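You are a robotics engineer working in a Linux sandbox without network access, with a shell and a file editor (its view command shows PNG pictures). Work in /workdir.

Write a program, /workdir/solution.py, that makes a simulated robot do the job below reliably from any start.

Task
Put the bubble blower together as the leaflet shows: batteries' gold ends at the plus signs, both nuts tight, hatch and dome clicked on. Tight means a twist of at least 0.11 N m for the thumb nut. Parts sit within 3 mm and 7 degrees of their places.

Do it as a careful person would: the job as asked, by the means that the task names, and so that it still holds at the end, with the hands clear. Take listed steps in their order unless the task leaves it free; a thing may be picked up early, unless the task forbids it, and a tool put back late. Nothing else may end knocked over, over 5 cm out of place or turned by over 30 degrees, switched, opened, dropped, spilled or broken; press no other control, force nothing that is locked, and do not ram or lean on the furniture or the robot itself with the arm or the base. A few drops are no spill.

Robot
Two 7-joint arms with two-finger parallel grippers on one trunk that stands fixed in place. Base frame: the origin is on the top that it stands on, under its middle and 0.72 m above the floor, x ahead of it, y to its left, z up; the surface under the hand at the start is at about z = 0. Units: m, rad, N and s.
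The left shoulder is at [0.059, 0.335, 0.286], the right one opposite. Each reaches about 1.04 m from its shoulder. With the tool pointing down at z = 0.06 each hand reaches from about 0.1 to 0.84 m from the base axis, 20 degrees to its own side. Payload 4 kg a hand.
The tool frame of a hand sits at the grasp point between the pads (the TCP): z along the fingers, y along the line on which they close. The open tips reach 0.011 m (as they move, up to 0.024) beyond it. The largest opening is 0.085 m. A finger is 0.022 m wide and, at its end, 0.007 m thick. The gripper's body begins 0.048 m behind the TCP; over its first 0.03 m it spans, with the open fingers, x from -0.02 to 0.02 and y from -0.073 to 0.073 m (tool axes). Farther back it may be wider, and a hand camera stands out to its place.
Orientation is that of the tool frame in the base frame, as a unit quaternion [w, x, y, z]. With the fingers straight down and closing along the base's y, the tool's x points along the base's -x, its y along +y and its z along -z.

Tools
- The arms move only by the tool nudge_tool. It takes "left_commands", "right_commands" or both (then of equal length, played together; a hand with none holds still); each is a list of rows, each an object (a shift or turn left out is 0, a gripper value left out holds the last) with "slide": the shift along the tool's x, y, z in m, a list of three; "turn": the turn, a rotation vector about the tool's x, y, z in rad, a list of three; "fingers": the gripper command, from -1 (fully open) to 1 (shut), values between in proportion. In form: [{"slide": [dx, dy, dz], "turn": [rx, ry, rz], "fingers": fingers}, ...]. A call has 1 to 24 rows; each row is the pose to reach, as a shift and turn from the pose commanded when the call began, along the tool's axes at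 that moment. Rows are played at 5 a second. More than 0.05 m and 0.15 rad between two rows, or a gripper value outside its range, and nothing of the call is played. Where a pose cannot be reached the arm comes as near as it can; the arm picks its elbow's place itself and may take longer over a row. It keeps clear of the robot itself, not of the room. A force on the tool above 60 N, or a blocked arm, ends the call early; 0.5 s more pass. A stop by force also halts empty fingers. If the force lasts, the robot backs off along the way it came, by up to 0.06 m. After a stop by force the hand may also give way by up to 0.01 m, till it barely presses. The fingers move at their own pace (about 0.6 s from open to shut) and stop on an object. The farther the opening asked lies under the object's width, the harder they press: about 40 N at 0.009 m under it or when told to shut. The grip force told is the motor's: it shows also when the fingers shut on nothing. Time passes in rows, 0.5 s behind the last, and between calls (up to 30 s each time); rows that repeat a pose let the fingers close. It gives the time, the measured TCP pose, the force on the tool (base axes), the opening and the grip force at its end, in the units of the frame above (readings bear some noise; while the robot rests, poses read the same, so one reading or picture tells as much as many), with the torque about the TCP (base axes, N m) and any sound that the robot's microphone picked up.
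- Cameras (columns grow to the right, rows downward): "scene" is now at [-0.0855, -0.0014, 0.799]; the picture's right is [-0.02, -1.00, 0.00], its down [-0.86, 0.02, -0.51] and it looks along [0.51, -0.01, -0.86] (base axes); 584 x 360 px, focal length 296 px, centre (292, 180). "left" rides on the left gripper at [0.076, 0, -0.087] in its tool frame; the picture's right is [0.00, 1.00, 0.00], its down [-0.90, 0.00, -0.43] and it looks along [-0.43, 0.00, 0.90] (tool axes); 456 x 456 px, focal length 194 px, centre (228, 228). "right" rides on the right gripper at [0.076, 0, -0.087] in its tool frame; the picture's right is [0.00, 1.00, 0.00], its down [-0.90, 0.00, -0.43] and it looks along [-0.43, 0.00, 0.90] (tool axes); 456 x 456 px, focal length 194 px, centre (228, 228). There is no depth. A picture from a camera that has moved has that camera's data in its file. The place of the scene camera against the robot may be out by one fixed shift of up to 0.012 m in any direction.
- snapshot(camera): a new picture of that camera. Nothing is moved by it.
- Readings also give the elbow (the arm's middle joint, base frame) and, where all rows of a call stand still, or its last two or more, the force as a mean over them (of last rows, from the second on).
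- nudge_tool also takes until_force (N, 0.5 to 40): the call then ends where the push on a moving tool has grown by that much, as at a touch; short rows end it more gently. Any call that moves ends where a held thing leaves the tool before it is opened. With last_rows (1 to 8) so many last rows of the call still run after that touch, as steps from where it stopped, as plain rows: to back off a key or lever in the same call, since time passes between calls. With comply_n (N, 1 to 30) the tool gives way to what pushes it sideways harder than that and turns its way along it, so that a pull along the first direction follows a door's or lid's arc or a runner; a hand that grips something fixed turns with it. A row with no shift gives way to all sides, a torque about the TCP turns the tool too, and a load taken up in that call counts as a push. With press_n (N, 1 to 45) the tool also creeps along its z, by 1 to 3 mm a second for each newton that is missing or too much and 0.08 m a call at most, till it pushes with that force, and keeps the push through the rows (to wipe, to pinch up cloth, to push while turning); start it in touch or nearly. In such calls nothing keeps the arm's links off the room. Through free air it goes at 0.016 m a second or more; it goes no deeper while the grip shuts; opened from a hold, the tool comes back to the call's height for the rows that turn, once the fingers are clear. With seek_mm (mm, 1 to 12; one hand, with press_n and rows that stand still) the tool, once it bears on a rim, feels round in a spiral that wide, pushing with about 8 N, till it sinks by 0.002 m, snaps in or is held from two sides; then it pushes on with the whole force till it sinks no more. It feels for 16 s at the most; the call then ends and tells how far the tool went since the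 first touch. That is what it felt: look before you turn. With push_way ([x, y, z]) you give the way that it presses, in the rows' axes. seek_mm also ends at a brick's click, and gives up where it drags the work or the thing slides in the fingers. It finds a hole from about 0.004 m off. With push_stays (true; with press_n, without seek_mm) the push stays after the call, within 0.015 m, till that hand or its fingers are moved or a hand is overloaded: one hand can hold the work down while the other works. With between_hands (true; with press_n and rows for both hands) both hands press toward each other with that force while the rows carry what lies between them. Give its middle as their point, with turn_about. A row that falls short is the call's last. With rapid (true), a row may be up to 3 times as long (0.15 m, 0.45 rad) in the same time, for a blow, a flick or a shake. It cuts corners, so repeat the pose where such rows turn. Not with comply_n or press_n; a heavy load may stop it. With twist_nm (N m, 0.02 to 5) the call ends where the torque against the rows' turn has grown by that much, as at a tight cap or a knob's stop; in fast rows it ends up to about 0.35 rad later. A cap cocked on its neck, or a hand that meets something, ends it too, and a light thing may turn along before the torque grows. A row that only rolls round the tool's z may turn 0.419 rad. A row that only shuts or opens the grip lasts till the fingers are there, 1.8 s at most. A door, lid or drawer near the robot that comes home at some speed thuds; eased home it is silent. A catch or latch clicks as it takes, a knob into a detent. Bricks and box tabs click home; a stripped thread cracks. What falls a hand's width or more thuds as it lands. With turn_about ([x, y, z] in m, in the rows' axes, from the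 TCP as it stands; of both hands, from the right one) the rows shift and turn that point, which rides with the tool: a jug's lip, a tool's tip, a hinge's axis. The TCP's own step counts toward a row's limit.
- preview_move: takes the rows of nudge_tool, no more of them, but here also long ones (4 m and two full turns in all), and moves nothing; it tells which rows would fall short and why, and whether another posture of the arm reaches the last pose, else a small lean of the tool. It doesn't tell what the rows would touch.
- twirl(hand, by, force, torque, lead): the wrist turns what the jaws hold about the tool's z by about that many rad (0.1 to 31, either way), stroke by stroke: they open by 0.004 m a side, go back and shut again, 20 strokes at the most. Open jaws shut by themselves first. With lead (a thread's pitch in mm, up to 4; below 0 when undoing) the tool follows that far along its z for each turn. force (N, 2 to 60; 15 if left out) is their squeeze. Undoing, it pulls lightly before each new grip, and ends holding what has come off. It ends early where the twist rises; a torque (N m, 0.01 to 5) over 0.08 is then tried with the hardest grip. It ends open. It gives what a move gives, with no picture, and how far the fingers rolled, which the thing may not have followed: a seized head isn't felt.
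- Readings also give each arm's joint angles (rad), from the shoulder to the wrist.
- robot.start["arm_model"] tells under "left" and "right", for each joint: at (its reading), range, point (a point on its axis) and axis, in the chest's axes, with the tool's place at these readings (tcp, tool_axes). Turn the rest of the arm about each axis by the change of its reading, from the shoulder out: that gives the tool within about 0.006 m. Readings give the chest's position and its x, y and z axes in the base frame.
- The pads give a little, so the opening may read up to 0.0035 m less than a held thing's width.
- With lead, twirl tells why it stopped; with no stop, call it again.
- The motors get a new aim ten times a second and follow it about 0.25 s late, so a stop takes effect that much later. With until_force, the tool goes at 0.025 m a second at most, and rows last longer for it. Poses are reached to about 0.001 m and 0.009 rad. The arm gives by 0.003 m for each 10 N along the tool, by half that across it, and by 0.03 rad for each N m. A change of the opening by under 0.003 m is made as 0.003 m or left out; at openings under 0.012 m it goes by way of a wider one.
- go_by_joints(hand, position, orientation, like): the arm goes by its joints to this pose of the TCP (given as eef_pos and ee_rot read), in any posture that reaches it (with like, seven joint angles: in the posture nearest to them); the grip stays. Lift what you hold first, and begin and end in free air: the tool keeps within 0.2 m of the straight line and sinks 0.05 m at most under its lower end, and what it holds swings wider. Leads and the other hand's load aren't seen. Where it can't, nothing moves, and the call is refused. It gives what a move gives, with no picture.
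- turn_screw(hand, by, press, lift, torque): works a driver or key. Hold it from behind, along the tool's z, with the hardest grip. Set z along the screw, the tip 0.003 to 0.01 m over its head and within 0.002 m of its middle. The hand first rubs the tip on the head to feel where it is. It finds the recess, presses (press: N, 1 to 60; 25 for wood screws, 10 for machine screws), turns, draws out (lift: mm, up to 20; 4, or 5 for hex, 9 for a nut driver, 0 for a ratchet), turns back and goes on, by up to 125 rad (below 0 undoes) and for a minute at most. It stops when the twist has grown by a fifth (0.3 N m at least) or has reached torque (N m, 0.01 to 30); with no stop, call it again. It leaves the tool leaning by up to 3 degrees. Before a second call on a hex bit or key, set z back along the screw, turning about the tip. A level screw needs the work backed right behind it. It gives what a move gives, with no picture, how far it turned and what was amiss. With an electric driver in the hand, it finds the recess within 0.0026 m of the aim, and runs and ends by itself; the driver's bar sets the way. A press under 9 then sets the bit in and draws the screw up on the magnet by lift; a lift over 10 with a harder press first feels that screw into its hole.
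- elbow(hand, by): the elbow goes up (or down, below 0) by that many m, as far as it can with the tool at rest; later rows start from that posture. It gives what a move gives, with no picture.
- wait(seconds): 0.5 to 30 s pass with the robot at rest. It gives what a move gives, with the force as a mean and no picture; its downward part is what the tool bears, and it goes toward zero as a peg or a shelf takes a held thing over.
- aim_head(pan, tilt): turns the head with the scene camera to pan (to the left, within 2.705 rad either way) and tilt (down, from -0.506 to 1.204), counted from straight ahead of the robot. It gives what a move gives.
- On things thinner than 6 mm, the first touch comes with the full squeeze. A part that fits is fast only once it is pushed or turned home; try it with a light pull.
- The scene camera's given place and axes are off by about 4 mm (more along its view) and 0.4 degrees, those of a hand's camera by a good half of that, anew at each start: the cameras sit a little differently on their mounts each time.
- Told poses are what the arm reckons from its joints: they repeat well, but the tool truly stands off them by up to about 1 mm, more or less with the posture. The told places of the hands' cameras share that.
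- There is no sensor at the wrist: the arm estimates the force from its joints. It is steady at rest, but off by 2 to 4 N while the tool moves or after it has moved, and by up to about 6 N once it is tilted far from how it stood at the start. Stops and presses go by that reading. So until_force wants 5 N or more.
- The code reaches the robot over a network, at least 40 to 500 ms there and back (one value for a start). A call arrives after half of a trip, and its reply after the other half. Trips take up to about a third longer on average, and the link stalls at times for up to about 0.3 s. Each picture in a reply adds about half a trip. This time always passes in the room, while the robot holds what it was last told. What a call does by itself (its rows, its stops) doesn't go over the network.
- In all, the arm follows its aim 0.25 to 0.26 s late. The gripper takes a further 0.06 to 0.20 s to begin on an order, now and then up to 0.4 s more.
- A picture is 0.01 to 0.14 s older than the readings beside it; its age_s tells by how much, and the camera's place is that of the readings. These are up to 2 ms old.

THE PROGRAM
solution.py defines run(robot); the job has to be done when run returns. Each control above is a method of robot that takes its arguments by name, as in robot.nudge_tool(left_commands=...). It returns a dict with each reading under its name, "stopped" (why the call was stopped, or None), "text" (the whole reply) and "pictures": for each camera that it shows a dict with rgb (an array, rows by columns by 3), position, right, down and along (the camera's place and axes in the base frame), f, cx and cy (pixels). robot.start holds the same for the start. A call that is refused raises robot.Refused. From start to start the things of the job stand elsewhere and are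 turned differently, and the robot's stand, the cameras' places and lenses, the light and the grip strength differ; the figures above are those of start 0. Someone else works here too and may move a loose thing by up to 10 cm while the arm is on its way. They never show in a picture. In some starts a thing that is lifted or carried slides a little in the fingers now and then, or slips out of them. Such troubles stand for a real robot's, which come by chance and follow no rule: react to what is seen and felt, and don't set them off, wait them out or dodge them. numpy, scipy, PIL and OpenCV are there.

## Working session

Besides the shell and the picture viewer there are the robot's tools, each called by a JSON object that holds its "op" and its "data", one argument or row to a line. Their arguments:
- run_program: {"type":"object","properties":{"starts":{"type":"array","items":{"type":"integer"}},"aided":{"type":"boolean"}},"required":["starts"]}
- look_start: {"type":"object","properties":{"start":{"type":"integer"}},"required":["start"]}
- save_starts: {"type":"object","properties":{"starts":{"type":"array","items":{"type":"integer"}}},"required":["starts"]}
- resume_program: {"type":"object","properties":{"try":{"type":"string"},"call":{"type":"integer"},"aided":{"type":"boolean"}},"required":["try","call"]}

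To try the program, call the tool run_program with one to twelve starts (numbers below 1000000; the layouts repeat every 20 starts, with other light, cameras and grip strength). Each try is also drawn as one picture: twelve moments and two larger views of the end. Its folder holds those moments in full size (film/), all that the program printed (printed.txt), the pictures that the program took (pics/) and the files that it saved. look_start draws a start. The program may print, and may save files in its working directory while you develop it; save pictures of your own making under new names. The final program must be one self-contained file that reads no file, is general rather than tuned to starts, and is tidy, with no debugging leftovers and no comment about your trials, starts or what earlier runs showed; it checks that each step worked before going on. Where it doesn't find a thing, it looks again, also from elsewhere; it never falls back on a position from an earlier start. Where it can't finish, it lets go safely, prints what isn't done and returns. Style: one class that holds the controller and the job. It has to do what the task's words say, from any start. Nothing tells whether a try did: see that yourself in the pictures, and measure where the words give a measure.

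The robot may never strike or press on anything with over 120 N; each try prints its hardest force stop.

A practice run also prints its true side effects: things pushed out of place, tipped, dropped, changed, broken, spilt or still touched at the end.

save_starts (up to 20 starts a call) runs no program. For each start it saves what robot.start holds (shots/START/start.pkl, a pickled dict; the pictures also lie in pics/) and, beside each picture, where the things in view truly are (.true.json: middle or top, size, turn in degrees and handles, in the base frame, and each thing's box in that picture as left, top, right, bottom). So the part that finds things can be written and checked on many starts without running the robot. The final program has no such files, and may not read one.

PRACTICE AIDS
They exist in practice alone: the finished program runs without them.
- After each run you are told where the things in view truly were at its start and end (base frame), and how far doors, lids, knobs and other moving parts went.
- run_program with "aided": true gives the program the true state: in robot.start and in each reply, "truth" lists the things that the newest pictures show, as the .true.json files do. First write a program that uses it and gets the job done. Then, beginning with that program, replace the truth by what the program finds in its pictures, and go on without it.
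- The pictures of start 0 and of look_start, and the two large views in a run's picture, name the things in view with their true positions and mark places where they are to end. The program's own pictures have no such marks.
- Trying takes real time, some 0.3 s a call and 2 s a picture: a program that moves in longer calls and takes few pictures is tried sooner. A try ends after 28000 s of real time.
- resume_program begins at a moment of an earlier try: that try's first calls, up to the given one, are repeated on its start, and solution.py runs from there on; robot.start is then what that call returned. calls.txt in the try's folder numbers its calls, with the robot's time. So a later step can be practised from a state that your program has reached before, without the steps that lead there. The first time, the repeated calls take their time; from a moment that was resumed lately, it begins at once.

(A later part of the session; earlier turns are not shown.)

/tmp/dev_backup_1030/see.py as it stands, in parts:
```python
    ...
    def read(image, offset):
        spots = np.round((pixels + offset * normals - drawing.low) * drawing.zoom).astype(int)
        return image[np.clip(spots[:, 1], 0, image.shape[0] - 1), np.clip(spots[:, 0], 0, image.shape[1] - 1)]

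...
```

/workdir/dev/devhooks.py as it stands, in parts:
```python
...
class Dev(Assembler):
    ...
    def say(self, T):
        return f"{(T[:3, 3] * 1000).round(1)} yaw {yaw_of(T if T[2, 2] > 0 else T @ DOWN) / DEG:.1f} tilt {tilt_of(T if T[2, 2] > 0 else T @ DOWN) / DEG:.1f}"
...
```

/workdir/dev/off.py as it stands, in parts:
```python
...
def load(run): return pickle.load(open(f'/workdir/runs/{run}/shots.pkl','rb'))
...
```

```bash
cd /workdir && sed -n 400,760p dev/job.py; cat /tmp/c1.py; cat dev/off.py dev/lg.sh
```

```text
            self.leads = []

    def seek(self):
        """Looks for the missing things where they were last known, and then everywhere."""
        leads, self.leads = self.leads, []
        self.glide(raised(self.tool, max(0, 0.07 - lowest(self.tool, self.width))))
        for views in itertools.chain(map(self.circle, leads), self.tours()):
            self.take_stock(views)
            if not self.missing():
                return
        name = LEAFLET[self.steps_left()[0]][0]
        if not self.loose(name):
            raise RuntimeError(f"the {name} is nowhere to be seen")

    # ------------------------------------------------------------ choosing grips

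    def reach(self, hand, tool):
        """How awkward a pose of the hand is for the arm, and its last joint's angle. None if it is out of reach."""
        joints, free = posture(self.arms[hand], tool)
        if free > 0.08 and posture(self.arms[hand], raised(tool, 0.07))[1] > 0.04:
            return Bag(cost=0.12 / free + 2.0 * (hand != self.hand), roll=joints[6])
        return None

    def strain(self, hand, tool, width, points, needed):
        """Like reach, but nearness to the points counts too. None if there is less room than needed."""
        room = clearance(tool, width, points)
        reach = room >= needed and self.reach(hand, tool)
        return Bag(cost=reach.cost + 4 / (1 + room / MM), roll=reach.roll) if reach else None

    def pick(self, way, mesh, pose, hand, points, reach):
        """A way of holding a thing, with the opening and the cost for a hand to take it so. None if there is no room."""
        tool = pose @ way.hold
        failed = any(np.abs(tool - other).max() < 0.1 and np.abs(tool - other)[:3, 3].max() < 4 * MM for other in self.shunned)
        if failed or not above_ground(tool, way.width) or clearance(way.hold, way.width + 2 * MM, mesh.cloud) < 0:
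            return None
        for gap, needed, extra in ((14 * MM, 1.5 * MM, 0), (7 * MM, 1.5 * MM, 1.5), (4 * MM, 0.2 * MM, 5)):
            room = min(clearance(lifted(tool, by), way.width + gap, points) for by in (0, 0.012))
            if room >= needed and all(clearance(inverse(pose) @ lifted(tool, by), way.width + gap, mesh.cloud) > 0.5 * MM
                                      for by in (0.005, 0.012, 0.02)):
                cost = way.cost + reach.cost + extra + 4 / (1 + room / MM) + 0.2 * abs(reach.roll - self.joints(hand)[6])
                return Bag(**{**vars(way), "hand": hand, "gap": gap, "roll": reach.roll, "cost": cost, "goal": None})
        return None

    def direct(self, thing, pose, place, hand, tilt):
        """The cheapest way for a hand to take the thing from a pose straight into its place, or None."""
        best, mesh, points, ends = None, thing.mesh, self.obstacles(hand, thing), {}
        ways = [(way, self.reach(hand, pose @ way.hold)) for way in holds(mesh, tilt)]
        picks = [self.pick(way, mesh, pose, hand, points, reach) for way, reach in ways if reach]
        for pick in sorted(filter(None, picks), key=lambda pick: pick.cost):
            for turn in range(mesh.seats):
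                if best and pick.cost + 0.3 > best.cost:
                    return best
                goal = place @ spin(z=2 * math.pi * turn / mesh.seats)
                tool = raised(self.body.pose @ goal @ pick.hold, mesh.path[-1, 2])
                key = (tool[:3] / [0.01, 0.01, 0.01, MM]).round().astype(int).tobytes(), pick.width
                if key not in ends:
                    ends[key] = self.strain(hand, tool, pick.width + 4 * MM, points, 0.4 * MM)
                if ends[key]:
                    outward = tool[:3, 0] @ unit(tool[:3, 3] - middle_of(self.body))
                    cost = pick.cost + ends[key].cost + 0.3 * abs(ends[key].roll - pick.roll) + 0.3 * (1 + outward)
                    if not best or cost < best.cost:
                        best = Bag(**{**vars(pick), "cost": cost, "goal": goal})
        return best

    def indirect(self, thing, pose):
        """The cheapest way to pick the thing up from a pose in order to set it down better, or None."""
        best, points = None, {hand: self.obstacles(hand, thing) for hand in HANDS}
        for group, hand in itertools.product(pinches(thing.mesh, pose), HANDS):
            if best and group[0].cost + 1 > best.cost:
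                break
            reach = self.reach(hand, pose @ group[0].hold)
            picks = (self.pick(way, thing.mesh, pose, hand, points[hand], reach) for way in (group if reach else []))
            for pick in itertools.islice(filter(None, picks), 4):
                best = pick if not best or pick.cost < best.cost else best
        return best

    def plan(self, thing, place):
        """A way to take the thing: straight to its place if there is one, else to set it down better. Or None."""
        tilts = (0, 12, -12, 24, -24, 36, -36) if thing.mesh.name in ("battery", "cover") else (0,)
        for tilt in tilts if tilt_of(thing.pose) < 4 * DEG else ():
            ways = [self.direct(thing, thing.pose, place, hand, tilt * DEG) for hand in HANDS]
            if any(ways):
                return min(filter(None, ways), key=lambda way: way.cost)
        return self.indirect(thing, thing.pose)

    def free_spots(self, opening):
        """Poses of the tool that set the held thing down clear of everything, each with the pose in which it stays."""
        thing, hold, points = self.load.thing, inverse(self.load.pose), self.obstacles(self.hand)
        mesh, here, body = thing.mesh, middle_of(thing)[:2], middle_of(self.body)[:2]
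        (lean,), (left,), _ = releases(mesh, hold[:3, :3], hold[None, :3, 3], self.width)
        taken = cKDTree(points[points[:, 2] < 0.07, :2])
        margin = 0.012 if mesh.name == "cover" else 0.045 if left > 0.1 else 0.03
        spots = np.array(list(itertools.product(np.arange(0.22, 0.73, 0.025), np.arange(-0.15, 0.31, 0.025))))
        costs = np.linalg.norm(spots - here, axis=1) + 0.6 * np.linalg.norm(spots - body, axis=1) + 0.15 * ~inside(MAT, spots)
        spots = spots[np.argsort(costs)]
        for spot, turn in itertools.product(spots[taken.query(spots)[0] > margin + 0.4 * mesh.radius], TURNS):
            tool, ground = upright(yaw_of(self.tool @ DOWN) + turn, lean), MAT_TOP * inside(MAT, spot)
            pose = tool @ self.load.pose
            foot = min(lowest(tool, self.width) - 2 * MM, apply(pose, mesh.corners)[:, 2].min())
            tool = shift(*(spot - apply(pose, mesh.middle)[:2]), ground - foot) @ tool
            pose = righted(mesh, settled(mesh, tool @ self.load.pose, ground))
            flat = apply(pose, mesh.corners)[:, :2]
            if (inside(BENCH, flat, 0.015).all() and taken.query(apply(pose, mesh.cloud)[:, :2])[0].min() > margin
                    and above_ground(tool, self.width) and self.strain(self.hand, tool, opening, points, 5 * MM)):
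                yield tool, pose

    def helps(self, thing, pose, place):
        """Whether the thing could go into its place from a pose, or at least be turned more upright."""
        if tilt_of(pose) < 4 * DEG:
            return any(self.direct(thing, pose, place, hand, 0) for hand in HANDS)
        way = self.indirect(thing, pose)
        return way is not None and way.askew < tilt_of(pose) - 10 * DEG

    # ------------------------------------------------------------ taking and putting down

    def take(self, thing, way):
        """Looks closely at the thing and grips it. Tells whether the hand holds it."""
        mesh, opening, others = thing.mesh, way.width + way.gap, self.others(thing)
        doubt = 1 if way.goal is not None else 3
        grasp = thing.pose @ way.hold
        ahead = np.cross(grasp[:3, 1], [0, 0, 1])
        targets = [shift(*(far * ahead + [0, 0, 0.05])) @ grasp for far in (0.06, 0.03, 0.0)]
        if not self.travel([target for target in targets if posture(self.arms[self.hand], target)[1] > 0.05], opening):
            self.shunned.append(grasp)
            return False
        views = [self.look()]
        pose, share = fit(views, mesh, thing.pose, spread(3, 1, 0.7 * doubt, 5), others, COARSE)
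        self.show("look", views, mesh, pose, others, share)  # dev
        if share < 0.48:
            return False
        grasp = pose @ way.hold
        above = lifted(grasp, apply(pose, mesh.corners)[:, 2].max() + 8 * MM - lowest(grasp, opening))
        if self.glide(above, 0.03) and self.glide(grasp, 0.005, until_force=12):
            views.append(self.look())
            pose, share = fit(views, mesh, pose, spread(1, 0.7, 0.5 * doubt, 2), others)
            self.show("near", views, mesh, pose, others, share)  # dev
            self.set_fingers(0.0)
            view = self.look()
            held = inverse(view.tool) @ pose
            guess = view.tool @ shift(y=-apply(held, way.centre)[1]) @ held
            pose, share = fit([view], mesh, guess, doubt * spread(0.8, 0.1, 0.3, 2), others)
            self.show("held", [view], mesh, pose, others, share)  # dev
            self.log("width", self.width, way.width, self.state[self.hand + "_grasp_force"], "in hand", self.say(inverse(view.tool) @ pose @ way.hold))  # dev
            if abs(self.width - way.width) < 1.5 * MM * doubt and share > 0.45 - 0.05 * doubt:
                thing.pose = pose
                self.load = Bag(thing=thing, pose=inverse(view.tool) @ pose, width=self.width, opening=way.width + 4 * MM)
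                return True
            self.set_fingers(opening)
        self.shunned.append(grasp)
        self.glide(above)
        return False

    def check_load(self, view):
        """Measures the held part anew. Tells whether it still sits in the fingers as it was taken."""
        thing = self.load.thing
        pose, share = fit([view], thing.mesh, thing.pose, spread(0.8, 0.1, 0.5, 2), self.others(thing))
        moved = apart(view, thing.mesh, pose, thing.pose)
        self.show("load", [view], thing.mesh, pose, self.others(thing), share, round(moved, 2))  # dev
        if share < 0.4 or moved > 1.2 or abs(self.width - self.load.width) > 2 * MM:
            self.log("LOAD SHIFTED")  # dev
            return False
        self.load.pose = inverse(view.tool) @ pose
        self.carry()
        return True

    def let_go(self, opening):
        self.load = None
        self.set_fingers(opening)
        self.glide(raised(self.tool, 0.045), 0.012)

    def put_down(self, place):
        """Sets the held part on a free spot, if possible one from which it can be taken further."""
        thing, opening = self.load.thing, min(WIDEST, self.width + 0.018)
        spots = list(itertools.islice(self.free_spots(opening), 20))
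        helpful = (spot for spot in spots if self.helps(thing, spot[1], place))
        for tool, _ in itertools.islice(itertools.chain(helpful, spots), 5):
            self.log("spot", self.say(tool), "->", self.say(_))  # dev
            if self.travel([raised(tool, 0.014)]):
                self.glide(raised(tool, -0.5 * MM), 0.002, until_force=6)
                if self.load:
                    self.let_go(opening)
                    self.lose(thing)
            if not self.load:
                return
        raise RuntimeError(f"there is no way to put the {thing.mesh.name} down")

    # ------------------------------------------------------------ putting in

    def overlook(self, goal):
        """Poses from which the body shows beside the held part."""
        tool = raised(self.body.pose @ goal, max(0.056 - goal[2, 3], 0.024)) @ inverse(self.load.pose)
        ahead = -unit(tool[:3, 0] * [1, 1, 0])
        aside = np.cross(ahead, [0, 0, 1])
        options = [0.03 * ahead, 0 * ahead] if self.load.thing.mesh.name != "cover" else [
            far * ahead + side * aside + [0, 0, 0.03] for far in (0.14, 0.1, 0) for side in (0, 0.12, -0.12)]
        return [shift(*option) @ tool for option in options if posture(self.arms[self.hand], shift(*option) @ tool)[1] > 0.05]

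    def approach(self, goal):
        """Brings the held part near its place and measures both. Gives the view from there, or None."""
        for _ in range(2):
            if not self.load or not self.travel(self.overlook(goal)):
                break
            view = self.look()
            if not self.check_load(view):
                break
            if self.refit_body([view]):
                return view
            self.refind_body([view])
        return None

    def insert(self, goal):
        """Lowers the held part into its place. Tells whether it got as far as it goes without being fastened."""
        def tool_at(point, offset=(0, 0)):
            return self.body.pose @ shift(*offset) @ goal @ shift(*point) @ inverse(self.load.pose)

        mesh, views = self.load.thing.mesh, [self.approach(goal)]
        if not views[0]:
            return False
        hover = mesh.path[0] + [0, 0, 2.5 * MM]
        over = raised(tool_at(hover), self.tool[2, 3] - tool_at(hover)[2, 3])
        if not self.play(line(self.tool, over, 0.03) + [over] + line(over, tool_at(hover), 0.012)):
            return False
        for offset in np.array([(0, 0), (0, 0), (0.6, 0), (-0.6, 0), (0, 0.6), (0, -0.6)]) * MM:
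            views.append(self.look())
            if not self.check_load(views[-1]):
                break
            self.refit_body(views, spread(1, 0.5, 0.15, 0.5), FINE)
            poses = [tool_at(point, offset) for point in mesh.path]
            self.heard = ""
            self.play(poses[:1] * 2 + sum((line(a, b, 0.005) for a, b in zip(poses, poses[1:])), []), until_force=7)
            self.log("insert", offset, "tool", ((inverse(poses[-1]) @ self.tool)[:3, 3] * 1000).round(2), self.state[self.hand + "_contact_force"])  # dev
            if self.load and self.tool[2, 3] - poses[-1][2, 3] < mesh.proud + 2.5 * MM:
                return True
            if not self.load or not self.glide(tool_at(hover), 0.005):
                break
            views = []
        return False

    def twirl(self, by, torque):
        """Turns the nut between the fingers. Tells whether its twist rose to the torque."""
        self.note(self.robot.twirl(hand=self.hand, by=by, force=15, torque=torque, lead=math.copysign(THREAD_PITCH, by)))
        self.log("twirl", by, torque, self.extra(), self.state["stopped"], self.say(self.tool))  # dev
        return "rose to the torque" in str(self.state["stopped"])

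    def tighten(self):
        """Runs the held nut down until it is snug, then tightens it by short turns. Tells whether it is tight."""
        self.load, turned, torque = None, 0.0, SNUG
        for _ in range(12):
            heading = yaw_of(self.body.pose)
            risen = self.twirl(31 if torque == SNUG else 0.4, torque)
            turned += self.state["fingers rolled"]
            view = self.look()
            if not self.refit_body([view], spread(3, 0.5, 0.15, 3)):
                self.find_body([[view]])
            if risen and turned < 3 * 2 * math.pi:
                self.twirl(-turned - math.pi, TIGHT)
                break
            if risen and torque > SNUG:
                return True
            dragged = abs(wrap(yaw_of(self.body.pose) - heading)) > 8 * DEG
            torque = TIGHT if risen else JUST_TIGHT if dragged else SNUG
        return False

    def click(self):
        """Pushes the held part home and eases off again. Tells whether it snapped in."""
        for push in (20, 30):
            if self.load and "snap" not in self.heard:
                self.glide(raised(self.tool, -0.02), 0.001, until_force=push)
                self.log("click", self.heard, self.state["stopped"], self.say(self.tool), self.state[self.hand + "_contact_force"])  # dev
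                self.glide(raised(self.tool, max(0.0, self.state[self.hand + "_contact_force"][2] - 3) * GIVE), 0.003)
                self.log("eased", self.say(self.tool), self.state[self.hand + "_contact_force"])  # dev
        return "snap" in self.heard

    def install(self, step):
        """One attempt to bring a part nearer to being in its place. What goes wrong leaves the part loose or lost."""
        name, place = LEAFLET[step]
        ways = ((thing, self.plan(thing, place)) for thing in self.loose(name))
        thing, way = next(((thing, way) for thing, way in ways if way), (self.loose(name)[0], None))
        self.log("==", name, way and (way.hand, round(way.cost, 1), "direct" if way.goal is not None else f"PINCH to {way.askew / DEG:.0f}", way.gap, self.say(thing.pose @ way.hold)))  # dev
        if way:
            self.use(way.hand)
            if way.hand not in self.mounts:
                self.calibrate()
        else:
            self.shunned = []
        if not way or not self.take(thing, way):
            return self.lose(thing)
        if way.goal is None or not self.insert(way.goal):
            return self.put_down(place) if self.load else None
        opening = self.load.opening
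        fast = self.tighten() if name == "nut" else step > COVER_STEP and self.click()
        self.let_go(max(opening, self.width))
        thing.pose, thing.step = self.body.pose @ way.goal, step
        self.log("placed", name, fast, self.truth(name))  # dev
        if not fast:
            self.verify(thing)

    def verify(self, thing):
        """Looks from two sides whether a part that was let go is in its place."""
        step, views = thing.step, [self.look()] + self.circle(middle_of(thing), 1)
        self.refit_body(views)
        self.confirm(thing, views)
        self.log("verified", thing.mesh.name, thing.step, self.truth(thing.mesh.name))  # dev
        if step > COVER_STEP:
            thing.step = step if thing.mesh.name != "nut" and self.sits(thing, step, 1.2 * MM) else None

    # ------------------------------------------------------------ the whole job

    def assemble(self):
        tries, reviewed = [0] * len(LEAFLET), False
        while self.steps_left():
            step = self.steps_left()[0]
            name = LEAFLET[step][0]
            self.checkpoint(step)  # dev
            tries[step] += 1
            if tries[step] > MOST_TRIES:
                raise RuntimeError(f"the {name} does not go into its place")
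            if step > COVER_STEP > self.body.step:
                self.body.mesh, self.body.step = self.shapes["closed toy"], COVER_STEP
                self.things = [thing for thing in self.things if thing.step is None or thing is self.body]
            if self.leads or not self.loose(name):
                self.seek()
            elif step == COVER_STEP and not reviewed:
                self.take_stock(self.circle(middle_of(self.body)))
                reviewed = True
            else:
                self.install(step)
                reviewed = False

    def work(self):
        self.use("right")
        views = self.find_body(self.tours())
        self.things.append(self.body)
        self.discover(views, ["cover"])
        self.calibrate()
        for view in views:
            view.camera = view.told @ self.mounts[self.hand]
        self.take_stock(views)
        self.assemble()

    def withdraw(self):
        """Lowers whatever the hand still holds until it touches, lets go, and moves the hand clear."""
        if self.load:
            self.glide(raised(self.tool, -self.foot_at(self.tool, self.width)), 0.004, until_force=6)
            self.let_go(self.width + 0.01)
        self.park()

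    def run(self):
        for stage in (self.work, self.withdraw):
            try:
                stage()
            except (RuntimeError, self.robot.Refused) as trouble:
                self.trace()  # dev
                print("Stopped:", trouble)
        left = ", ".join(LEAFLET[step][0] for step in self.steps_left())
        print(f"Not done: {left}." if left else "The bubble blower is put together.")
exec(open('/workdir/dev/off.py').read())
say=lambda T:Dev.say(None,T)
WIDE=((14,(7.0,5.5,4.0)),)+COARSE[:1]+COARSE
def fit_mount2(views, mesh, guess, others):
    rows, gaps = [np.diag([0,0,3.0,0.1,0.1,0.1])], [np.zeros(6)]
    for view in views:
        view.camera = view.told
        pose, share = fit([view], mesh, guess, spread(8, 5, 0.7, 2), others, WIDE)
        weight = 1 if share > 0.55 else 0.01
        rows.append(weight * np.hstack([np.eye(3), -view.told[:3, :3]]))
        gaps.append(weight * (apply(pose, mesh.middle) - apply(guess, mesh.middle)))
        S.append(round(share,2))
    start = np.linalg.lstsq(np.vstack(rows), np.hstack(gaps))[0]
    pose, mount = shift(*start[:3]) @ guess, np.r_[start[3:], 0, 0, 0]
    stiffness = np.diag(np.r_[spread(8, 0.3, 0.1, 2), spread(2.5, 2.5, 0.3, 0.3)] ** -2)
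    for reach, blurs in COARSE + FINE:
        blocks = []
        for view in views:
            view.camera = view.told @ stepped(mount)
            marks = edge_marks(view, mesh, pose, others)
            if len(marks.worth) > 8:
                peaks = edge_peaks(view, marks, pose, reach)
                blocks.append((peaks, np.hstack([peaks.by_pose, peaks.by_camera])))
        step = solve_step(blocks, stiffness, np.r_[step_of(inverse(guess) @ pose), mount], blurs)
        pose, mount = pose @ stepped(step[:6]), mount + step[6:]
    return pose, stepped(mount), share_matched(blocks, step)
rng=np.random.default_rng(0)
for st in (201,203,207,214,218,219):
    D=load(f'026_start{st}')
    for f in [f for f in D['fits'] if f['label']=='cal']:
        oth=[(SH[a],p) for a,p in f['others'] if a]
        for k in range(3):
            m=rng.normal(size=3); m=np.zeros(3) if k==0 else 5*MM*unit(m); g=np.zeros(2) if k==0 else 6*MM*unit(rng.normal(size=2))
            vs=[]
            for n in f['views']:
                s=dict(D['shots'][n]); s['mount']=None; v=view_of(s); v.told=v.told@shift(*m); vs.append(v)
            guess=shift(*g,MAT_TOP-f['pose'][2,3])@f['pose']
            S=[]; t0=time.time()
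            pose,mt,share=fit_mount2(vs,SH['body'],guess,oth); t1=time.time()
            p0,m0,s0=fit_mount(vs,SH['body'],guess,spread(4,0.3,0.1,2),oth)
            print(st,k,say(pose),(step_of(shift(*m)@mt)*[1e3,1e3,1e3,57.3,57.3,57.3]).round(1),round(share,2),S,'old',round(s0,2),round(t1-t0,1))
"""offline access to checkpoints"""
import sys, pickle, os, numpy as np, time
os.chdir('/tmp')
mods=[m for m in ('geo','shapes','see','find','arm','grips','job') if os.path.exists(f'/workdir/dev/{m}.py')]
QUICK=False;RESUME=None;STOP=99;EXPERIMENT=False
for m in mods+['devhooks']: exec(compile(open(f'/workdir/dev/{m}.py').read(),f'/workdir/dev/{m}.py','exec'))
LOG=sys.stdout
sys.path.insert(0,'/workdir/dev')
from util import bright, crop, sheet
SH=catalogue()
def load(run): return pickle.load(open(f'/workdir/runs/{run}/shots.pkl','rb'))
def job_at(run,call):
    j=Dev.__new__(Dev); j.restore(Bag(n=call),load(run)['checkpoints'][call]); return j
def view_of(s):
    v=make_view(s['picture'], s['mount'] if s['mount'] is not None else np.eye(4)); v.tool=s['tool']; v.screens=[(gripper_mesh(s['width']),s['tool']),(FIXTURES,np.eye(4))]; return v
def tile(v, mesh, pose, others=(), label='', size=380, r=None, at=None, gain=1.4):
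    c=project(v, apply(pose,mesh.corners)); mid=(c.min(0)+c.max(0))/2 if at is None else project(v,apply(pose,np.array(at)*MM))
    r=r or min(228,max(30,(c.max(0)-c.min(0)).max()*0.7))
    im=crop(bright(np.clip(v.rgb,0,255),gain),mid,r,size).copy()
    m=edge_marks(v,mesh,pose,others); _,px,_=place_marks(v,m,pose)
    for p in (px-mid)*size/(2*r)+size/2: cv2.circle(im,(int(round(p[0]*4)),int(round(p[1]*4))),4,(255,0,255),-1,cv2.LINE_AA,2)
    cv2.putText(im,label,(3,14),0,0.45,(255,0,0),1); return im
def getfit(D,n,lab):
    f=[f for f in D['fits'] if f['views'] and f['views'][-1]==n and f['label']==lab][0]
    return view_of(D['shots'][n]), SH[f['name']], f['pose'], [(SH[a],p) for a,p in f['others'] if a]
def truth_of(D, idx=None):
    """union of the truth over shots -> list of (name, entry)"""
    out=[]
    for s in (D['shots'] if idx is None else [D['shots'][i] for i in idx]):
        for t in s['truth'] or []:
            n=[k for k,v in TRUE.items() if v==t['name']]
            if n and not any(m==n[0] and (m not in('nut','battery') or np.linalg.norm(np.subtract(u['centre'],t['centre']))<0.012) for m,u in out): out.append((n[0],t))
    return out
def true_pose(n,t): return shift(*t["centre"][:2], t["foot_top_z"][0]) @ spin(z=t["yaw"] * DEG) @ shift(*-SH[n].middle[:2])
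#!/bin/bash
# lg.sh RUN [pattern]
grep -E "${2:-.}" /workdir/runs/$1/log.txt | sed 's/; the commanded pose.*//; s/stopped stopped in/STOP/; s/the force on the tool changed by as much as was asked/force/; s/np.float64//g; s/  */ /g' | cut -c1-${3:-190}
```

```bash
cd /workdir && for s in 207 214; do echo == $s; dev/lg.sh 026_start$s "." 200 | grep -v offset | tail -32; done
```

```text
== 207
[774|445] width 0.0265 0.0267 26.9 in hand [ 0.4 -0. 0.9] yaw -0.5 tilt 0.2
[780|448] load nut #162/1 [638.6 -5.1 66.8] yaw -90.1 tilt 0.3 0.65 0.28
[780|448] body closed toy #162/1 [511.2 46.6 7.6] yaw -180.0 tilt 0.6 0.78 [0.5 0.5 1.3] yaw -0.1 tilt 0.6
[782|450] load nut #163/1 [612.8 -17.7 58.5] yaw -90.2 tilt 0.6 0.7 0.16
[782|450] body closed toy #163/2 [511.2 46.5 7.5] yaw -180.0 tilt 0.6 0.75 [ 0. 0.1 -0.1] yaw -0.0 tilt 0.0
[785|451] STOP row 5 (left hand): force
[785|451] insert [0. 0.] tool [-0.13 0.1 -4.96] [2.2, -2.9, -1.0]
[844|452] twirl 31 0.08 {'fingers rolled': 13.439, 'strokes': 5} None [614.9 -19. 76.4] yaw -20.1 tilt 0.4
[844|453] body closed toy #164/1 [511.2 46.4 7.3] yaw 179.8 tilt 0.7 0.75 [-0. 0.2 -0.2] yaw -0.2 tilt 0.1
[917|454] twirl 31 0.08 {'fingers rolled': 15.882, 'strokes': 6} None [616.9 -17.4 75.4] yaw -30.7 tilt 0.4
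[917|455] body closed toy #165/1 [510.7 47.8 8.3] yaw 180.0 tilt 0.7 0.12 [ 0.6 -1.5 0.9] yaw 0.2 tilt 0.0
[917|455] find body ('[538.1 60.7 6.3] yaw 160.4 tilt 2.6', 0.21)
Traceback (most recent call last):
 File "solution.py", line 1969, in run
 stage()
 ~~~~~^^
 File "solution.py", line 1957, in work
 self.assemble()
 ~~~~~~~~~~~~~^^
 File "solution.py", line 1945, in assemble
 self.install(step)
 ~~~~~~~~~~~~^^^^^^
 File "solution.py", line 1909, in install
 fast = self.tighten() if name == "nut" else step > COVER_STEP and self.click()
 ~~~~~~~~~~~~^^
 File "solution.py", line 1872, in tighten
 self.find_body([[view]])
 ~~~~~~~~~~~~~~^^^^^^^^^^
 File "solution.py", line 1504, in find_body
 raise RuntimeError("the body is nowhere to be seen")
RuntimeError: the body is nowhere to be seen
[917|455] elbow [ 0.34 1.12 -0.63 0.9 0.59 1.27 2.84] True
== 214
[490|339] look nut #132/1 [297.9 -84.3 6. ] yaw -141.3 tilt 0.1 0.84
[493|342] near nut #133/2 [298. -84.3 5.5] yaw -141.3 tilt 0.2 0.83
[494|344] held nut #134/1 [298.9 -84.2 5.5] yaw -141.0 tilt 0.2 0.8
[494|344] width 0.0265 0.0267 37.8 in hand [ 0.2 -0.9 0.6] yaw 0.0 tilt 0.2
[500|347] load nut #135/1 [560.5 229.6 67.4] yaw -104.7 tilt 0.3 0.77 0.05
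[500|347] body closed toy #135/1 [544.3 94.3 7. ] yaw -75.1 tilt 0.6 0.77 [ 0.2 -0.3 1. ] yaw -0.4 tilt 0.6
[501|349] load nut #136/1 [580. 208.3 57.2] yaw -105.2 tilt 0.6 0.79 0.21
[501|349] body closed toy #136/2 [544.6 94.5 7. ] yaw -75.0 tilt 0.7 0.72 [-0.1 0.3 -0.1] yaw 0.1 tilt 0.1
[503|350] insert [0. 0.] tool [-0.57 -1.36 -3.27] [1.1, 1.3, 5.6]
[565|351] twirl 31 0.08 {'fingers rolled': 15.533, 'strokes': 6} None [582.9 212.8 73.1] yaw -35.2 tilt 0.9
[565|352] body closed toy #137/1 [545.2 95.7 6.3] yaw -74.7 tilt 0.8 0.21 [-1. 0.9 -0.6] yaw 0.3 tilt 0.1
[565|352] find body ('[524.1 148.1 3.8] yaw 79.9 tilt 0.5', 0.24)
Traceback (most recent call last):
 File "solution.py", line 1969, in run
 stage()
 ~~~~~^^
 File "solution.py", line 1957, in work
 self.assemble()
 ~~~~~~~~~~~~~^^
 File "solution.py", line 1945, in assemble
 self.install(step)
 ~~~~~~~~~~~~^^^^^^
 File "solution.py", line 1909, in install
 fast = self.tighten() if name == "nut" else step > COVER_STEP and self.click()
 ~~~~~~~~~~~~^^
 File "solution.py", line 1872, in tighten
 self.find_body([[view]])
 ~~~~~~~~~~~~~~^^^^^^^^^^
 File "solution.py", line 1504, in find_body
 raise RuntimeError("the body is nowhere to be seen")
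RuntimeError: the body is nowhere to be seen
[565|352] elbow [-0.24 0.96 -0.85 1.48 0.77 1.05 2.97] True
```

```bash
cd /workdir && for s in 219 218 203; do echo == $s; dev/lg.sh 026_start$s "twirl|body closed|placed nut|== nut" 220 | tail -40; done
```

```text
== 219
[435|302] == nut ('left', 1.8, 'direct', 0.014, '[ 302.1 -116.3 34. ] yaw -138.5 tilt 0.0')
[447|312] body closed toy #121/1 [518.5 69.4 7.2] yaw -75.4 tilt 0.6 0.75 [0.1 0.1 1.7] yaw -0.0 tilt 0.5
[448|314] body closed toy #122/2 [518.7 69.5 7.6] yaw -75.3 tilt 0.8 0.77 [-0.1 0.2 0.4] yaw 0.0 tilt 0.1
[516|316] twirl 31 0.08 {'fingers rolled': 17.977, 'strokes': 6} None [556.6 187. 74.4] yaw -24.5 tilt 0.9
[516|317] body closed toy #123/1 [517.9 73.2 6.7] yaw -76.2 tilt 0.5 0.73 [-3.8 0.2 -0.9] yaw -0.9 tilt 0.2
[588|318] twirl 31 0.08 {'fingers rolled': 15.882, 'strokes': 6} None [558.6 188.8 73.3] yaw -34.3 tilt 1.2
[588|319] body closed toy #124/1 [516.5 75.8 6.7] yaw -77.2 tilt 0.4 0.75 [-2.9 -0.7 0. ] yaw -1.0 tilt 0.1
[624|320] twirl 31 0.08 {'fingers rolled': 3.368, 'strokes': 4} the twist at the wrist rose to the torque asked for [559. 189.7 73.8] yaw 107.7 tilt 1.6
[624|321] body closed toy #125/1 [516.7 76.1 7. ] yaw -78.5 tilt 0.4 0.74 [-0.2 0.2 0.3] yaw -1.2 tilt 0.1
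[636|322] twirl 0.4 0.15 {'fingers rolled': 0.017, 'strokes': 2} the twist at the wrist rose to the torque asked for [559.2 190.1 73.4] yaw 101.4 tilt 1.8
[636|323] body closed toy #126/1 [518.2 74.9 6.9] yaw -77.4 tilt 0.4 0.72 [ 1.5 1.3 -0.1] yaw 1.1 tilt 0.0
[638|325] placed nut True [([-100.9, 65.1, 44.0], -13, 0), ([182.8, -306.2, 8.0], 152, 0)]
[638|325] == nut ('left', 1.8, 'direct', 0.014, '[ 259. -173.6 34. ] yaw 76.9 tilt 0.0')
[650|335] body closed toy #130/1 [518.7 75.9 6.3] yaw -77.4 tilt 0.2 0.74 [-0.8 0.7 -0.6] yaw 0.0 tilt 0.2
[652|337] body closed toy #131/2 [518.7 76. 6.3] yaw -77.4 tilt 0.2 0.71 [-0.1 0. -0. ] yaw -0.0 tilt 0.1
[716|339] twirl 31 0.08 {'fingers rolled': 15.01, 'strokes': 6} None [593.7 20.9 73.6] yaw -37.6 tilt 0.2
[716|340] body closed toy #132/1 [517.8 74.8 6.5] yaw -76.9 tilt 0.3 0.74 [ 1. -1.1 0.2] yaw 0.5 tilt 0.2
[789|341] twirl 31 0.08 {'fingers rolled': 15.708, 'strokes': 6} None [593.6 20.8 71.9] yaw -37.7 tilt 0.2
[789|342] body closed toy #133/1 [518. 74.6 6.5] yaw -76.7 tilt 0.4 0.74 [0.2 0.2 0. ] yaw 0.2 tilt 0.1
[839|343] twirl 31 0.08 {'fingers rolled': 6.51, 'strokes': 5} the twist at the wrist rose to the torque asked for [594.2 21.7 70.5] yaw 106.6 tilt 0.7
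[839|344] body closed toy #134/1 [517.8 74. 6.3] yaw -75.7 tilt 0.4 0.77 [ 0.5 -0.3 -0.2] yaw 1.1 tilt 0.1
[851|345] twirl 0.4 0.15 {'fingers rolled': 0.017, 'strokes': 2} the twist at the wrist rose to the torque asked for [594.3 21.9 70.3] yaw 98.1 tilt 0.8
[851|346] body closed toy #135/1 [518.1 73.7 6.4] yaw -75.4 tilt 0.3 0.78 [0.4 0.2 0.1] yaw 0.3 tilt 0.1
[854|348] placed nut True [([-101.5, 65.2, 44.0], -13, 0), ([70.1, 60.7, 44.0], 171, 0)]
[864|358] body closed toy #139/1 [517.7 73.2 6.2] yaw -75.4 tilt 0.3 0.79 [ 0.3 -0.5 -0.2] yaw -0.0 tilt 0.1
[866|360] body closed toy #140/2 [517.6 73.3 6. ] yaw -75.4 tilt 0.3 0.78 [-0.1 -0.1 -0.2] yaw 0.1 tilt 0.1
[889|375] body closed toy #144/1 [517.7 73.4 7.7] yaw -75.3 tilt 0.7 0.76 [-0.1 0.2 1.7] yaw 0.0 tilt 0.8
[891|377] body closed toy #145/2 [517.8 73.3 7.5] yaw -75.3 tilt 0.9 0.76 [ 0.2 0.1 -0.2] yaw 0.0 tilt 0.3
== 218
[446|331] == nut ('left', 1.2, 'direct', 0.014, '[329. -89. 34.] yaw -120.4 tilt 0.0')
[455|341] body closed toy #130/1 [561.9 103.1 7. ] yaw 102.3 tilt 0.1 0.71 [ 0.5 -0.3 1.2] yaw -0.1 tilt 0.1
[457|343] body closed toy #131/2 [562. 103.1 7.1] yaw 102.2 tilt 0.1 0.7 [ 0. -0.1 0.1] yaw -0.1 tilt 0.1
[525|345] twirl 31 0.08 {'fingers rolled': 17.802, 'strokes': 6} None [518.8 -7.8 73.8] yaw -48.8 tilt 0.5
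[525|346] body closed toy #132/1 [563.1 103.3 7.6] yaw 101.3 tilt 0.2 0.7 [-0. -1.1 0.6] yaw -0.9 tilt 0.2
[596|347] twirl 31 0.08 {'fingers rolled': 15.708, 'strokes': 6} None [517.7 -5.8 72.3] yaw -49.0 tilt 0.4
[596|348] body closed toy #133/1 [565.4 105.6 7.2] yaw 99.3 tilt 0.2 0.52 [ 1.8 -2.7 -0.4] yaw -1.9 tilt 0.2
[634|349] twirl 31 0.08 {'fingers rolled': 3.822, 'strokes': 4} the twist at the wrist rose to the torque asked for [517.5 -5. 71.2] yaw 131.7 tilt 1.1
[634|350] body closed toy #134/1 [567.3 105. 6. ] yaw 97.9 tilt 0.4 0.71 [-1. -1.9 0. ] yaw -1.3 tilt 0.4
[647|351] twirl 0.4 0.15 {'fingers rolled': 0.017, 'strokes': 2} the twist at the wrist rose to the torque asked for [517.2 -4.9 71.1] yaw 120.3 tilt 1.2
[647|352] body closed toy #135/1 [569.5 103.9 6.4] yaw 97.0 tilt 0.4 0.72 [-1.4 -2.1 0.4] yaw -0.9 tilt 0.1
[649|354] placed nut True [([-100.7, 65.6, 44.0], 82, 0), ([-155.7, 356.5, 8.0], 16, 0)]
[649|354] == nut ('left', 1.3, 'direct', 0.014, '[232.9 -93.7 34. ] yaw 112.9 tilt 0.0')
[660|364] body closed toy #139/1 [570. 104.3 5.9] yaw 96.8 tilt 0.5 0.7 [ 0.3 -0.5 -0.5] yaw -0.2 tilt 0.3
[661|366] body closed toy #140/2 [569.8 104.2 6.2] yaw 96.8 tilt 0.5 0.66 [-0.1 0.2 0.2] yaw 0.0 tilt 0.1
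[727|368] twirl 31 0.08 {'fingers rolled': 16.057, 'strokes': 6} None [503.2 170.9 74.2] yaw -44.4 tilt 0.4
[727|369] body closed toy #141/1 [570.2 104.4 6.8] yaw 94.6 tilt 0.4 0.67 [ 0.1 -0.4 0.7] yaw -2.2 tilt 0.0
[798|370] twirl 31 0.08 {'fingers rolled': 15.708, 'strokes': 6} None [503.7 172.5 72.7] yaw -44.7 tilt 1.1
[798|371] body closed toy #142/1 [569.7 106.1 7. ] yaw 94.2 tilt 0.4 0.69 [1.7 0.3 0.2] yaw -0.4 tilt 0.1
[837|372] twirl 31 0.08 {'fingers rolled': 5.62, 'strokes': 4} the twist at the wrist rose to the torque asked for [503.8 173.6 72.5] yaw 35.5 tilt 1.0
[837|373] body closed toy #143/1 [571.4 108.7 6.6] yaw 95.3 tilt 0.2 0.7 [ 2.5 -1.8 -0.4] yaw 1.1 tilt 0.2
[850|374] twirl 0.4 0.15 {'fingers rolled': 0.017, 'strokes': 2} the twist at the wrist rose to the torque asked for [503.5 173.1 72.3] yaw 20.7 tilt 1.2
[850|375] body closed toy #144/1 [568.8 106. 6.5] yaw 93.4 tilt 0.2 0.7 [-2.4 2.8 -0.1] yaw -1.9 tilt 0.0
[852|377] placed nut True [([-101.8, 64.4, 44.0], 83, 0), ([70.3, 61.4, 44.0], 48, 0)]
[873|390] body closed toy #148/1 [566.4 106.6 7. ] yaw 93.4 tilt 0.3 0.8 [0.7 2.4 0.5] yaw -0.0 tilt 0.1
[874|392] body closed toy #149/2 [566.4 106.7 7. ] yaw 93.3 tilt 0.3 0.75 [ 0.1 -0.1 -0.1] yaw -0.0 tilt 0.1
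[897|407] body closed toy #153/1 [564.9 106.3 7.5] yaw 93.2 tilt 0.2 0.74 [-0.3 1.6 0.5] yaw -0.2 tilt 0.1
[898|409] body closed toy #154/2 [565.1 106. 7.5] yaw 93.2 tilt 0.3 0.72 [-0.3 -0.2 0. ] yaw 0.1 tilt 0.2
== 203
[504|335] == nut ('left', 1.2, 'direct', 0.014, '[ 373.6 -103.4 34. ] yaw -113.3 tilt 0.0')
[514|345] body closed toy #132/1 [548.4 103.8 6.7] yaw 96.3 tilt 0.2 0.74 [ 0.2 -0.4 0.2] yaw -0.1 tilt 0.3
[516|347] body closed toy #133/2 [548.6 103.9 7.1] yaw 96.1 tilt 0.2 0.73 [ 0.1 -0.2 0.5] yaw -0.1 tilt 0.2
[582|349] twirl 31 0.08 {'fingers rolled': 17.802, 'strokes': 6} None [497. 1.3 75.7] yaw -54.3 tilt 0.6
[582|350] body closed toy #134/1 [551.9 106.7 6.6] yaw 96.4 tilt 0.2 0.5 [ 2.5 -3.7 -0.6] yaw 0.2 tilt 0.1
[643|351] twirl 31 0.08 {'fingers rolled': 12.566, 'strokes': 5} None [496.4 1.1 75. ] yaw -54.6 tilt 0.6
[643|352] body closed toy #135/1 [552.4 107.9 7.2] yaw 94.4 tilt 0.3 0.7 [ 0.3 -0.7 1.2] yaw -1.6 tilt 0.3
[694|353] twirl 31 0.08 {'fingers rolled': 6.964, 'strokes': 5} the twist at the wrist rose to the torque asked for [495.6 1.6 75.1] yaw 122.8 tilt 0.6
[694|354] body closed toy #136/1 [556. 105.7 6.6] yaw 92.9 tilt 0.3 0.78 [-2.5 -3.4 -0.6] yaw -1.4 tilt 0.1
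[706|355] twirl 0.4 0.15 {'fingers rolled': 0.035, 'strokes': 2} the twist at the wrist rose to the torque asked for [495.2 1.8 75.2] yaw 114.7 tilt 0.8
[706|356] body closed toy #137/1 [557.2 104.8 6.2] yaw 92.0 tilt 0.3 0.78 [-1. -1.2 -0.3] yaw -1.0 tilt 0.1
[708|358] placed nut True [([-100.8, 65.5, 44.0], 22, 0), ([-187.2, 340.7, 8.0], 158, 0)]
[708|358] == nut ('left', 1.3, 'direct', 0.014, '[222.9 -93.3 34. ] yaw 69.5 tilt 0.0')
[720|368] body closed toy #141/1 [556.8 104.9 6.2] yaw 91.7 tilt 0.2 0.76 [ 0.1 0.4 -0. ] yaw -0.3 tilt 0.4
[721|370] body closed toy #142/2 [557. 104.9 6.4] yaw 91.8 tilt 0.3 0.74 [ 0. -0.2 0.2] yaw 0.2 tilt 0.2
[786|372] twirl 31 0.08 {'fingers rolled': 15.533, 'strokes': 6} None [493.9 175.9 74.1] yaw -48.9 tilt 0.6
[786|373] body closed toy #143/1 [555.2 105.2 6.9] yaw 90.3 tilt 0.3 0.69 [0.4 1.8 0.5] yaw -1.6 tilt 0.0
[859|374] twirl 31 0.08 {'fingers rolled': 15.708, 'strokes': 6} None [494.1 178.9 72.2] yaw -49.2 tilt 0.7
[859|375] body closed toy #144/1 [552.5 106.6 7. ] yaw 88.6 tilt 0.3 0.69 [1.5 2.6 0.1] yaw -1.7 tilt 0.0
[908|376] twirl 31 0.08 {'fingers rolled': 6.301, 'strokes': 5} the twist at the wrist rose to the torque asked for [494.3 179.2 70.9] yaw 117.7 tilt 0.8
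[908|377] body closed toy #145/1 [553.4 106.8 6.7] yaw 88.2 tilt 0.4 0.75 [ 0.1 -0.8 -0.3] yaw -0.3 tilt 0.2
[919|378] twirl 0.4 0.15 {'fingers rolled': 0.035, 'strokes': 2} the twist at the wrist rose to the torque asked for [494.1 179.4 71. ] yaw 110.4 tilt 0.9
[919|379] body closed toy #146/1 [553.2 106.6 6.6] yaw 88.2 tilt 0.5 0.76 [-0.2 0.2 -0.1] yaw -0.0 tilt 0.0
[922|381] placed nut True [([-101.3, 64.5, 44.0], 22, 0), ([70.9, 61.5, 44.0], -159, 0)]
[933|391] body closed toy #150/1 [553.4 106.6 6.6] yaw 88.1 tilt 0.3 0.75 [ 0.1 -0.2 -0. ] yaw -0.2 tilt 0.3
[935|393] body closed toy #151/2 [553.3 106.5 6.6] yaw 88.1 tilt 0.3 0.68 [-0.1 0. -0. ] yaw 0.0 tilt 0.2
[959|408] body closed toy #155/1 [553.7 106.7 7. ] yaw 88.1 tilt 0.4 0.72 [ 0.2 -0.3 0.4] yaw 0.0 tilt 0.3
[961|410] body closed toy #156/2 [553.8 106.5 7.3] yaw 88.2 tilt 0.4 0.71 [-0.2 -0.2 0.3] yaw 0.1 tilt 0.1
```

```bash
cd /workdir && cat > /tmp/b1.py <<'EOF'
exec(open('/workdir/dev/off.py').read())
for st,ns in ((207,range(161,166)),(214,range(134,138)),(218,range(130,145))):
    D=load(f'026_start{st}')
    for n in ns:
        s=D['shots'][n]
        for t in s['truth'] or []:
            if t['name'] in ('bubble blower body',) or t['name']=='thumb nut' and t['centre'][2]>0.03: print(st,n,t['name'],t['centre'],t['yaw'],t['tilt'], Dev.say(None,s['tool']))
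EOF
python /tmp/b1.py; ls runs/026_start214; tail -5 runs/026_start214/printed.txt
```

```text
207 161 bubble blower body [0.513, 0.047, 0.029] 180.0 0 [ 297.  -148.6   34.5] yaw 6.9 tilt 0.1
207 162 bubble blower body [0.513, 0.047, 0.029] 180.0 0 [639.2  -4.7  95.7] yaw 29.4 tilt 0.4
207 162 thumb nut [0.639, -0.005, 0.075] -31.0 1 [639.2  -4.7  95.7] yaw 29.4 tilt 0.4
207 163 bubble blower body [0.513, 0.047, 0.029] 180.0 0 [613.6 -17.3  87.4] yaw 29.5 tilt 0.6
207 163 thumb nut [0.613, -0.018, 0.067] -31.0 1 [613.6 -17.3  87.4] yaw 29.5 tilt 0.6
207 164 bubble blower body [0.513, 0.046, 0.029] -180.0 0 [614.9 -19.3  76.4] yaw -20.2 tilt 0.4
207 164 thumb nut [0.613, -0.019, 0.054] -81.0 0 [614.9 -19.3  76.4] yaw -20.2 tilt 0.4
207 165 bubble blower body [0.529, 0.058, 0.029] 173.0 0 [616.9 -17.9  75.3] yaw -30.7 tilt 0.4
207 165 thumb nut [0.62, -0.019, 0.052] 89.0 0 [616.9 -17.9  75.3] yaw -30.7 tilt 0.4
214 134 bubble blower body [0.544, 0.096, 0.029] -75.0 0 [297.9 -84.2  34.1] yaw 99.0 tilt 0.0
214 135 bubble blower body [0.544, 0.096, 0.029] -75.0 0 [559.6 229.2  96. ] yaw 135.4 tilt 0.4
214 135 thumb nut [0.559, 0.229, 0.076] 76.0 0 [559.6 229.2  96. ] yaw 135.4 tilt 0.4
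214 136 bubble blower body [0.544, 0.096, 0.029] -75.0 0 [579.  208.1  85.8] yaw 134.9 tilt 0.6
214 136 thumb nut [0.579, 0.208, 0.066] 75.0 1 [579.  208.1  85.8] yaw 134.9 tilt 0.6
214 137 bubble blower body [0.537, 0.102, 0.029] -79.0 0 [583.7 212.1  73.6] yaw -35.1 tilt 1.0
214 137 thumb nut [0.583, 0.213, 0.054] -96.0 0 [583.7 212.1  73.6] yaw -35.1 tilt 1.0
218 130 bubble blower body [0.561, 0.102, 0.029] 102.0 0 [510.9 -39.   94.4] yaw -107.6 tilt 0.5
218 130 thumb nut [0.51, -0.039, 0.073] -167.0 0 [510.9 -39.   94.4] yaw -107.6 tilt 0.5
218 131 bubble blower body [0.561, 0.102, 0.029] 102.0 0 [519.9  -9.9  87.3] yaw -107.6 tilt 0.5
218 131 thumb nut [0.519, -0.009, 0.066] -167.0 0 [519.9  -9.9  87.3] yaw -107.6 tilt 0.5
218 132 bubble blower body [0.563, 0.102, 0.029] 101.0 0 [518.9  -7.7  73.9] yaw -48.8 tilt 0.3
218 132 thumb nut [0.519, -0.009, 0.053] -109.0 0 [518.9  -7.7  73.9] yaw -48.8 tilt 0.3
218 133 bubble blower body [0.565, 0.104, 0.029] 99.0 0 [518.1  -5.2  72.5] yaw -49.0 tilt 0.5
218 133 thumb nut [0.517, -0.005, 0.051] 70.0 0 [518.1  -5.2  72.5] yaw -49.0 tilt 0.5
218 134 bubble blower body [0.567, 0.104, 0.029] 98.0 0 [517.   -4.4  71. ] yaw 131.7 tilt 1.2
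218 134 thumb nut [0.516, -0.004, 0.051] -169.0 0 [517.   -4.4  71. ] yaw 131.7 tilt 1.2
218 135 bubble blower body [0.569, 0.103, 0.029] 97.0 0 [517.2  -4.6  71.1] yaw 120.4 tilt 1.2
218 135 thumb nut [0.516, -0.004, 0.05] 179.0 0 [517.2  -4.6  71.1] yaw 120.4 tilt 1.2
218 136 bubble blower body [0.569, 0.103, 0.029] 97.0 0 [209.3 -38.3  83.9] yaw 113.0 tilt 0.3
218 136 thumb nut [0.516, -0.004, 0.05] 179.0 0 [209.3 -38.3  83.9] yaw 113.0 tilt 0.3
218 137 bubble blower body [0.569, 0.103, 0.029] 97.0 0 [235.9 -95.   34.9] yaw 113.0 tilt 0.2
218 137 thumb nut [0.516, -0.004, 0.05] 179.0 0 [235.9 -95.   34.9] yaw 113.0 tilt 0.2
218 138 bubble blower body [0.569, 0.103, 0.029] 97.0 0 [235.9 -95.   34.8] yaw 113.0 tilt 0.2
218 138 thumb nut [0.516, -0.004, 0.05] 179.0 0 [235.9 -95.   34.8] yaw 113.0 tilt 0.2
218 139 bubble blower body [0.569, 0.103, 0.029] 97.0 0 [475.1 177.6  95.5] yaw 157.0 tilt 0.6
218 139 thumb nut [0.516, -0.004, 0.05] 179.0 0 [475.1 177.6  95.5] yaw 157.0 tilt 0.6
218 139 thumb nut [0.473, 0.178, 0.075] 157.0 1 [475.1 177.6  95.5] yaw 157.0 tilt 0.6
218 140 bubble blower body [0.569, 0.103, 0.029] 97.0 0 [502. 167.  87.] yaw 156.5 tilt 0.4
218 140 thumb nut [0.516, -0.004, 0.05] 179.0 0 [502. 167.  87.] yaw 156.5 tilt 0.4
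218 140 thumb nut [0.5, 0.168, 0.066] 157.0 0 [502. 167.  87.] yaw 156.5 tilt 0.4
218 141 bubble blower body [0.57, 0.103, 0.029] 94.0 0 [503.8 170.5  74.1] yaw -44.4 tilt 0.4
218 141 thumb nut [0.512, -0.001, 0.05] 177.0 0 [503.8 170.5  74.1] yaw -44.4 tilt 0.4
218 141 thumb nut [0.503, 0.17, 0.054] -44.0 0 [503.8 170.5  74.1] yaw -44.4 tilt 0.4
218 142 bubble blower body [0.569, 0.105, 0.029] 94.0 0 [504.1 172.   72.9] yaw -44.7 tilt 1.1
218 142 thumb nut [0.511, 0.001, 0.05] 176.0 0 [504.1 172.   72.9] yaw -44.7 tilt 1.1
218 142 thumb nut [0.503, 0.173, 0.051] 136.0 0 [504.1 172.   72.9] yaw -44.7 tilt 1.1
218 143 bubble blower body [0.571, 0.108, 0.029] 95.0 0 [504.2 173.8  72.6] yaw 35.5 tilt 1.2
218 143 thumb nut [0.515, 0.002, 0.05] 178.0 0 [504.2 173.8  72.6] yaw 35.5 tilt 1.2
218 143 thumb nut [0.503, 0.174, 0.05] 156.0 0 [504.2 173.8  72.6] yaw 35.5 tilt 1.2
218 144 bubble blower body [0.568, 0.105, 0.029] 93.0 0 [503.8 173.2  72.5] yaw 20.8 tilt 1.4
218 144 thumb nut [0.509, 0.001, 0.05] 176.0 0 [503.8 173.2  72.5] yaw 20.8 tilt 1.4
218 144 thumb nut [0.503, 0.173, 0.05] 141.0 0 [503.8 173.2  72.5] yaw 20.8 tilt 1.4
calls.txt
film
film.png
log.txt
pics
printed.txt
shots.pkl
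solution.py
Stopped: the body is nowhere to be seen
Not done: nut, nut, dome, hatch.
end sim 571 wall 1371 cpu 83
```

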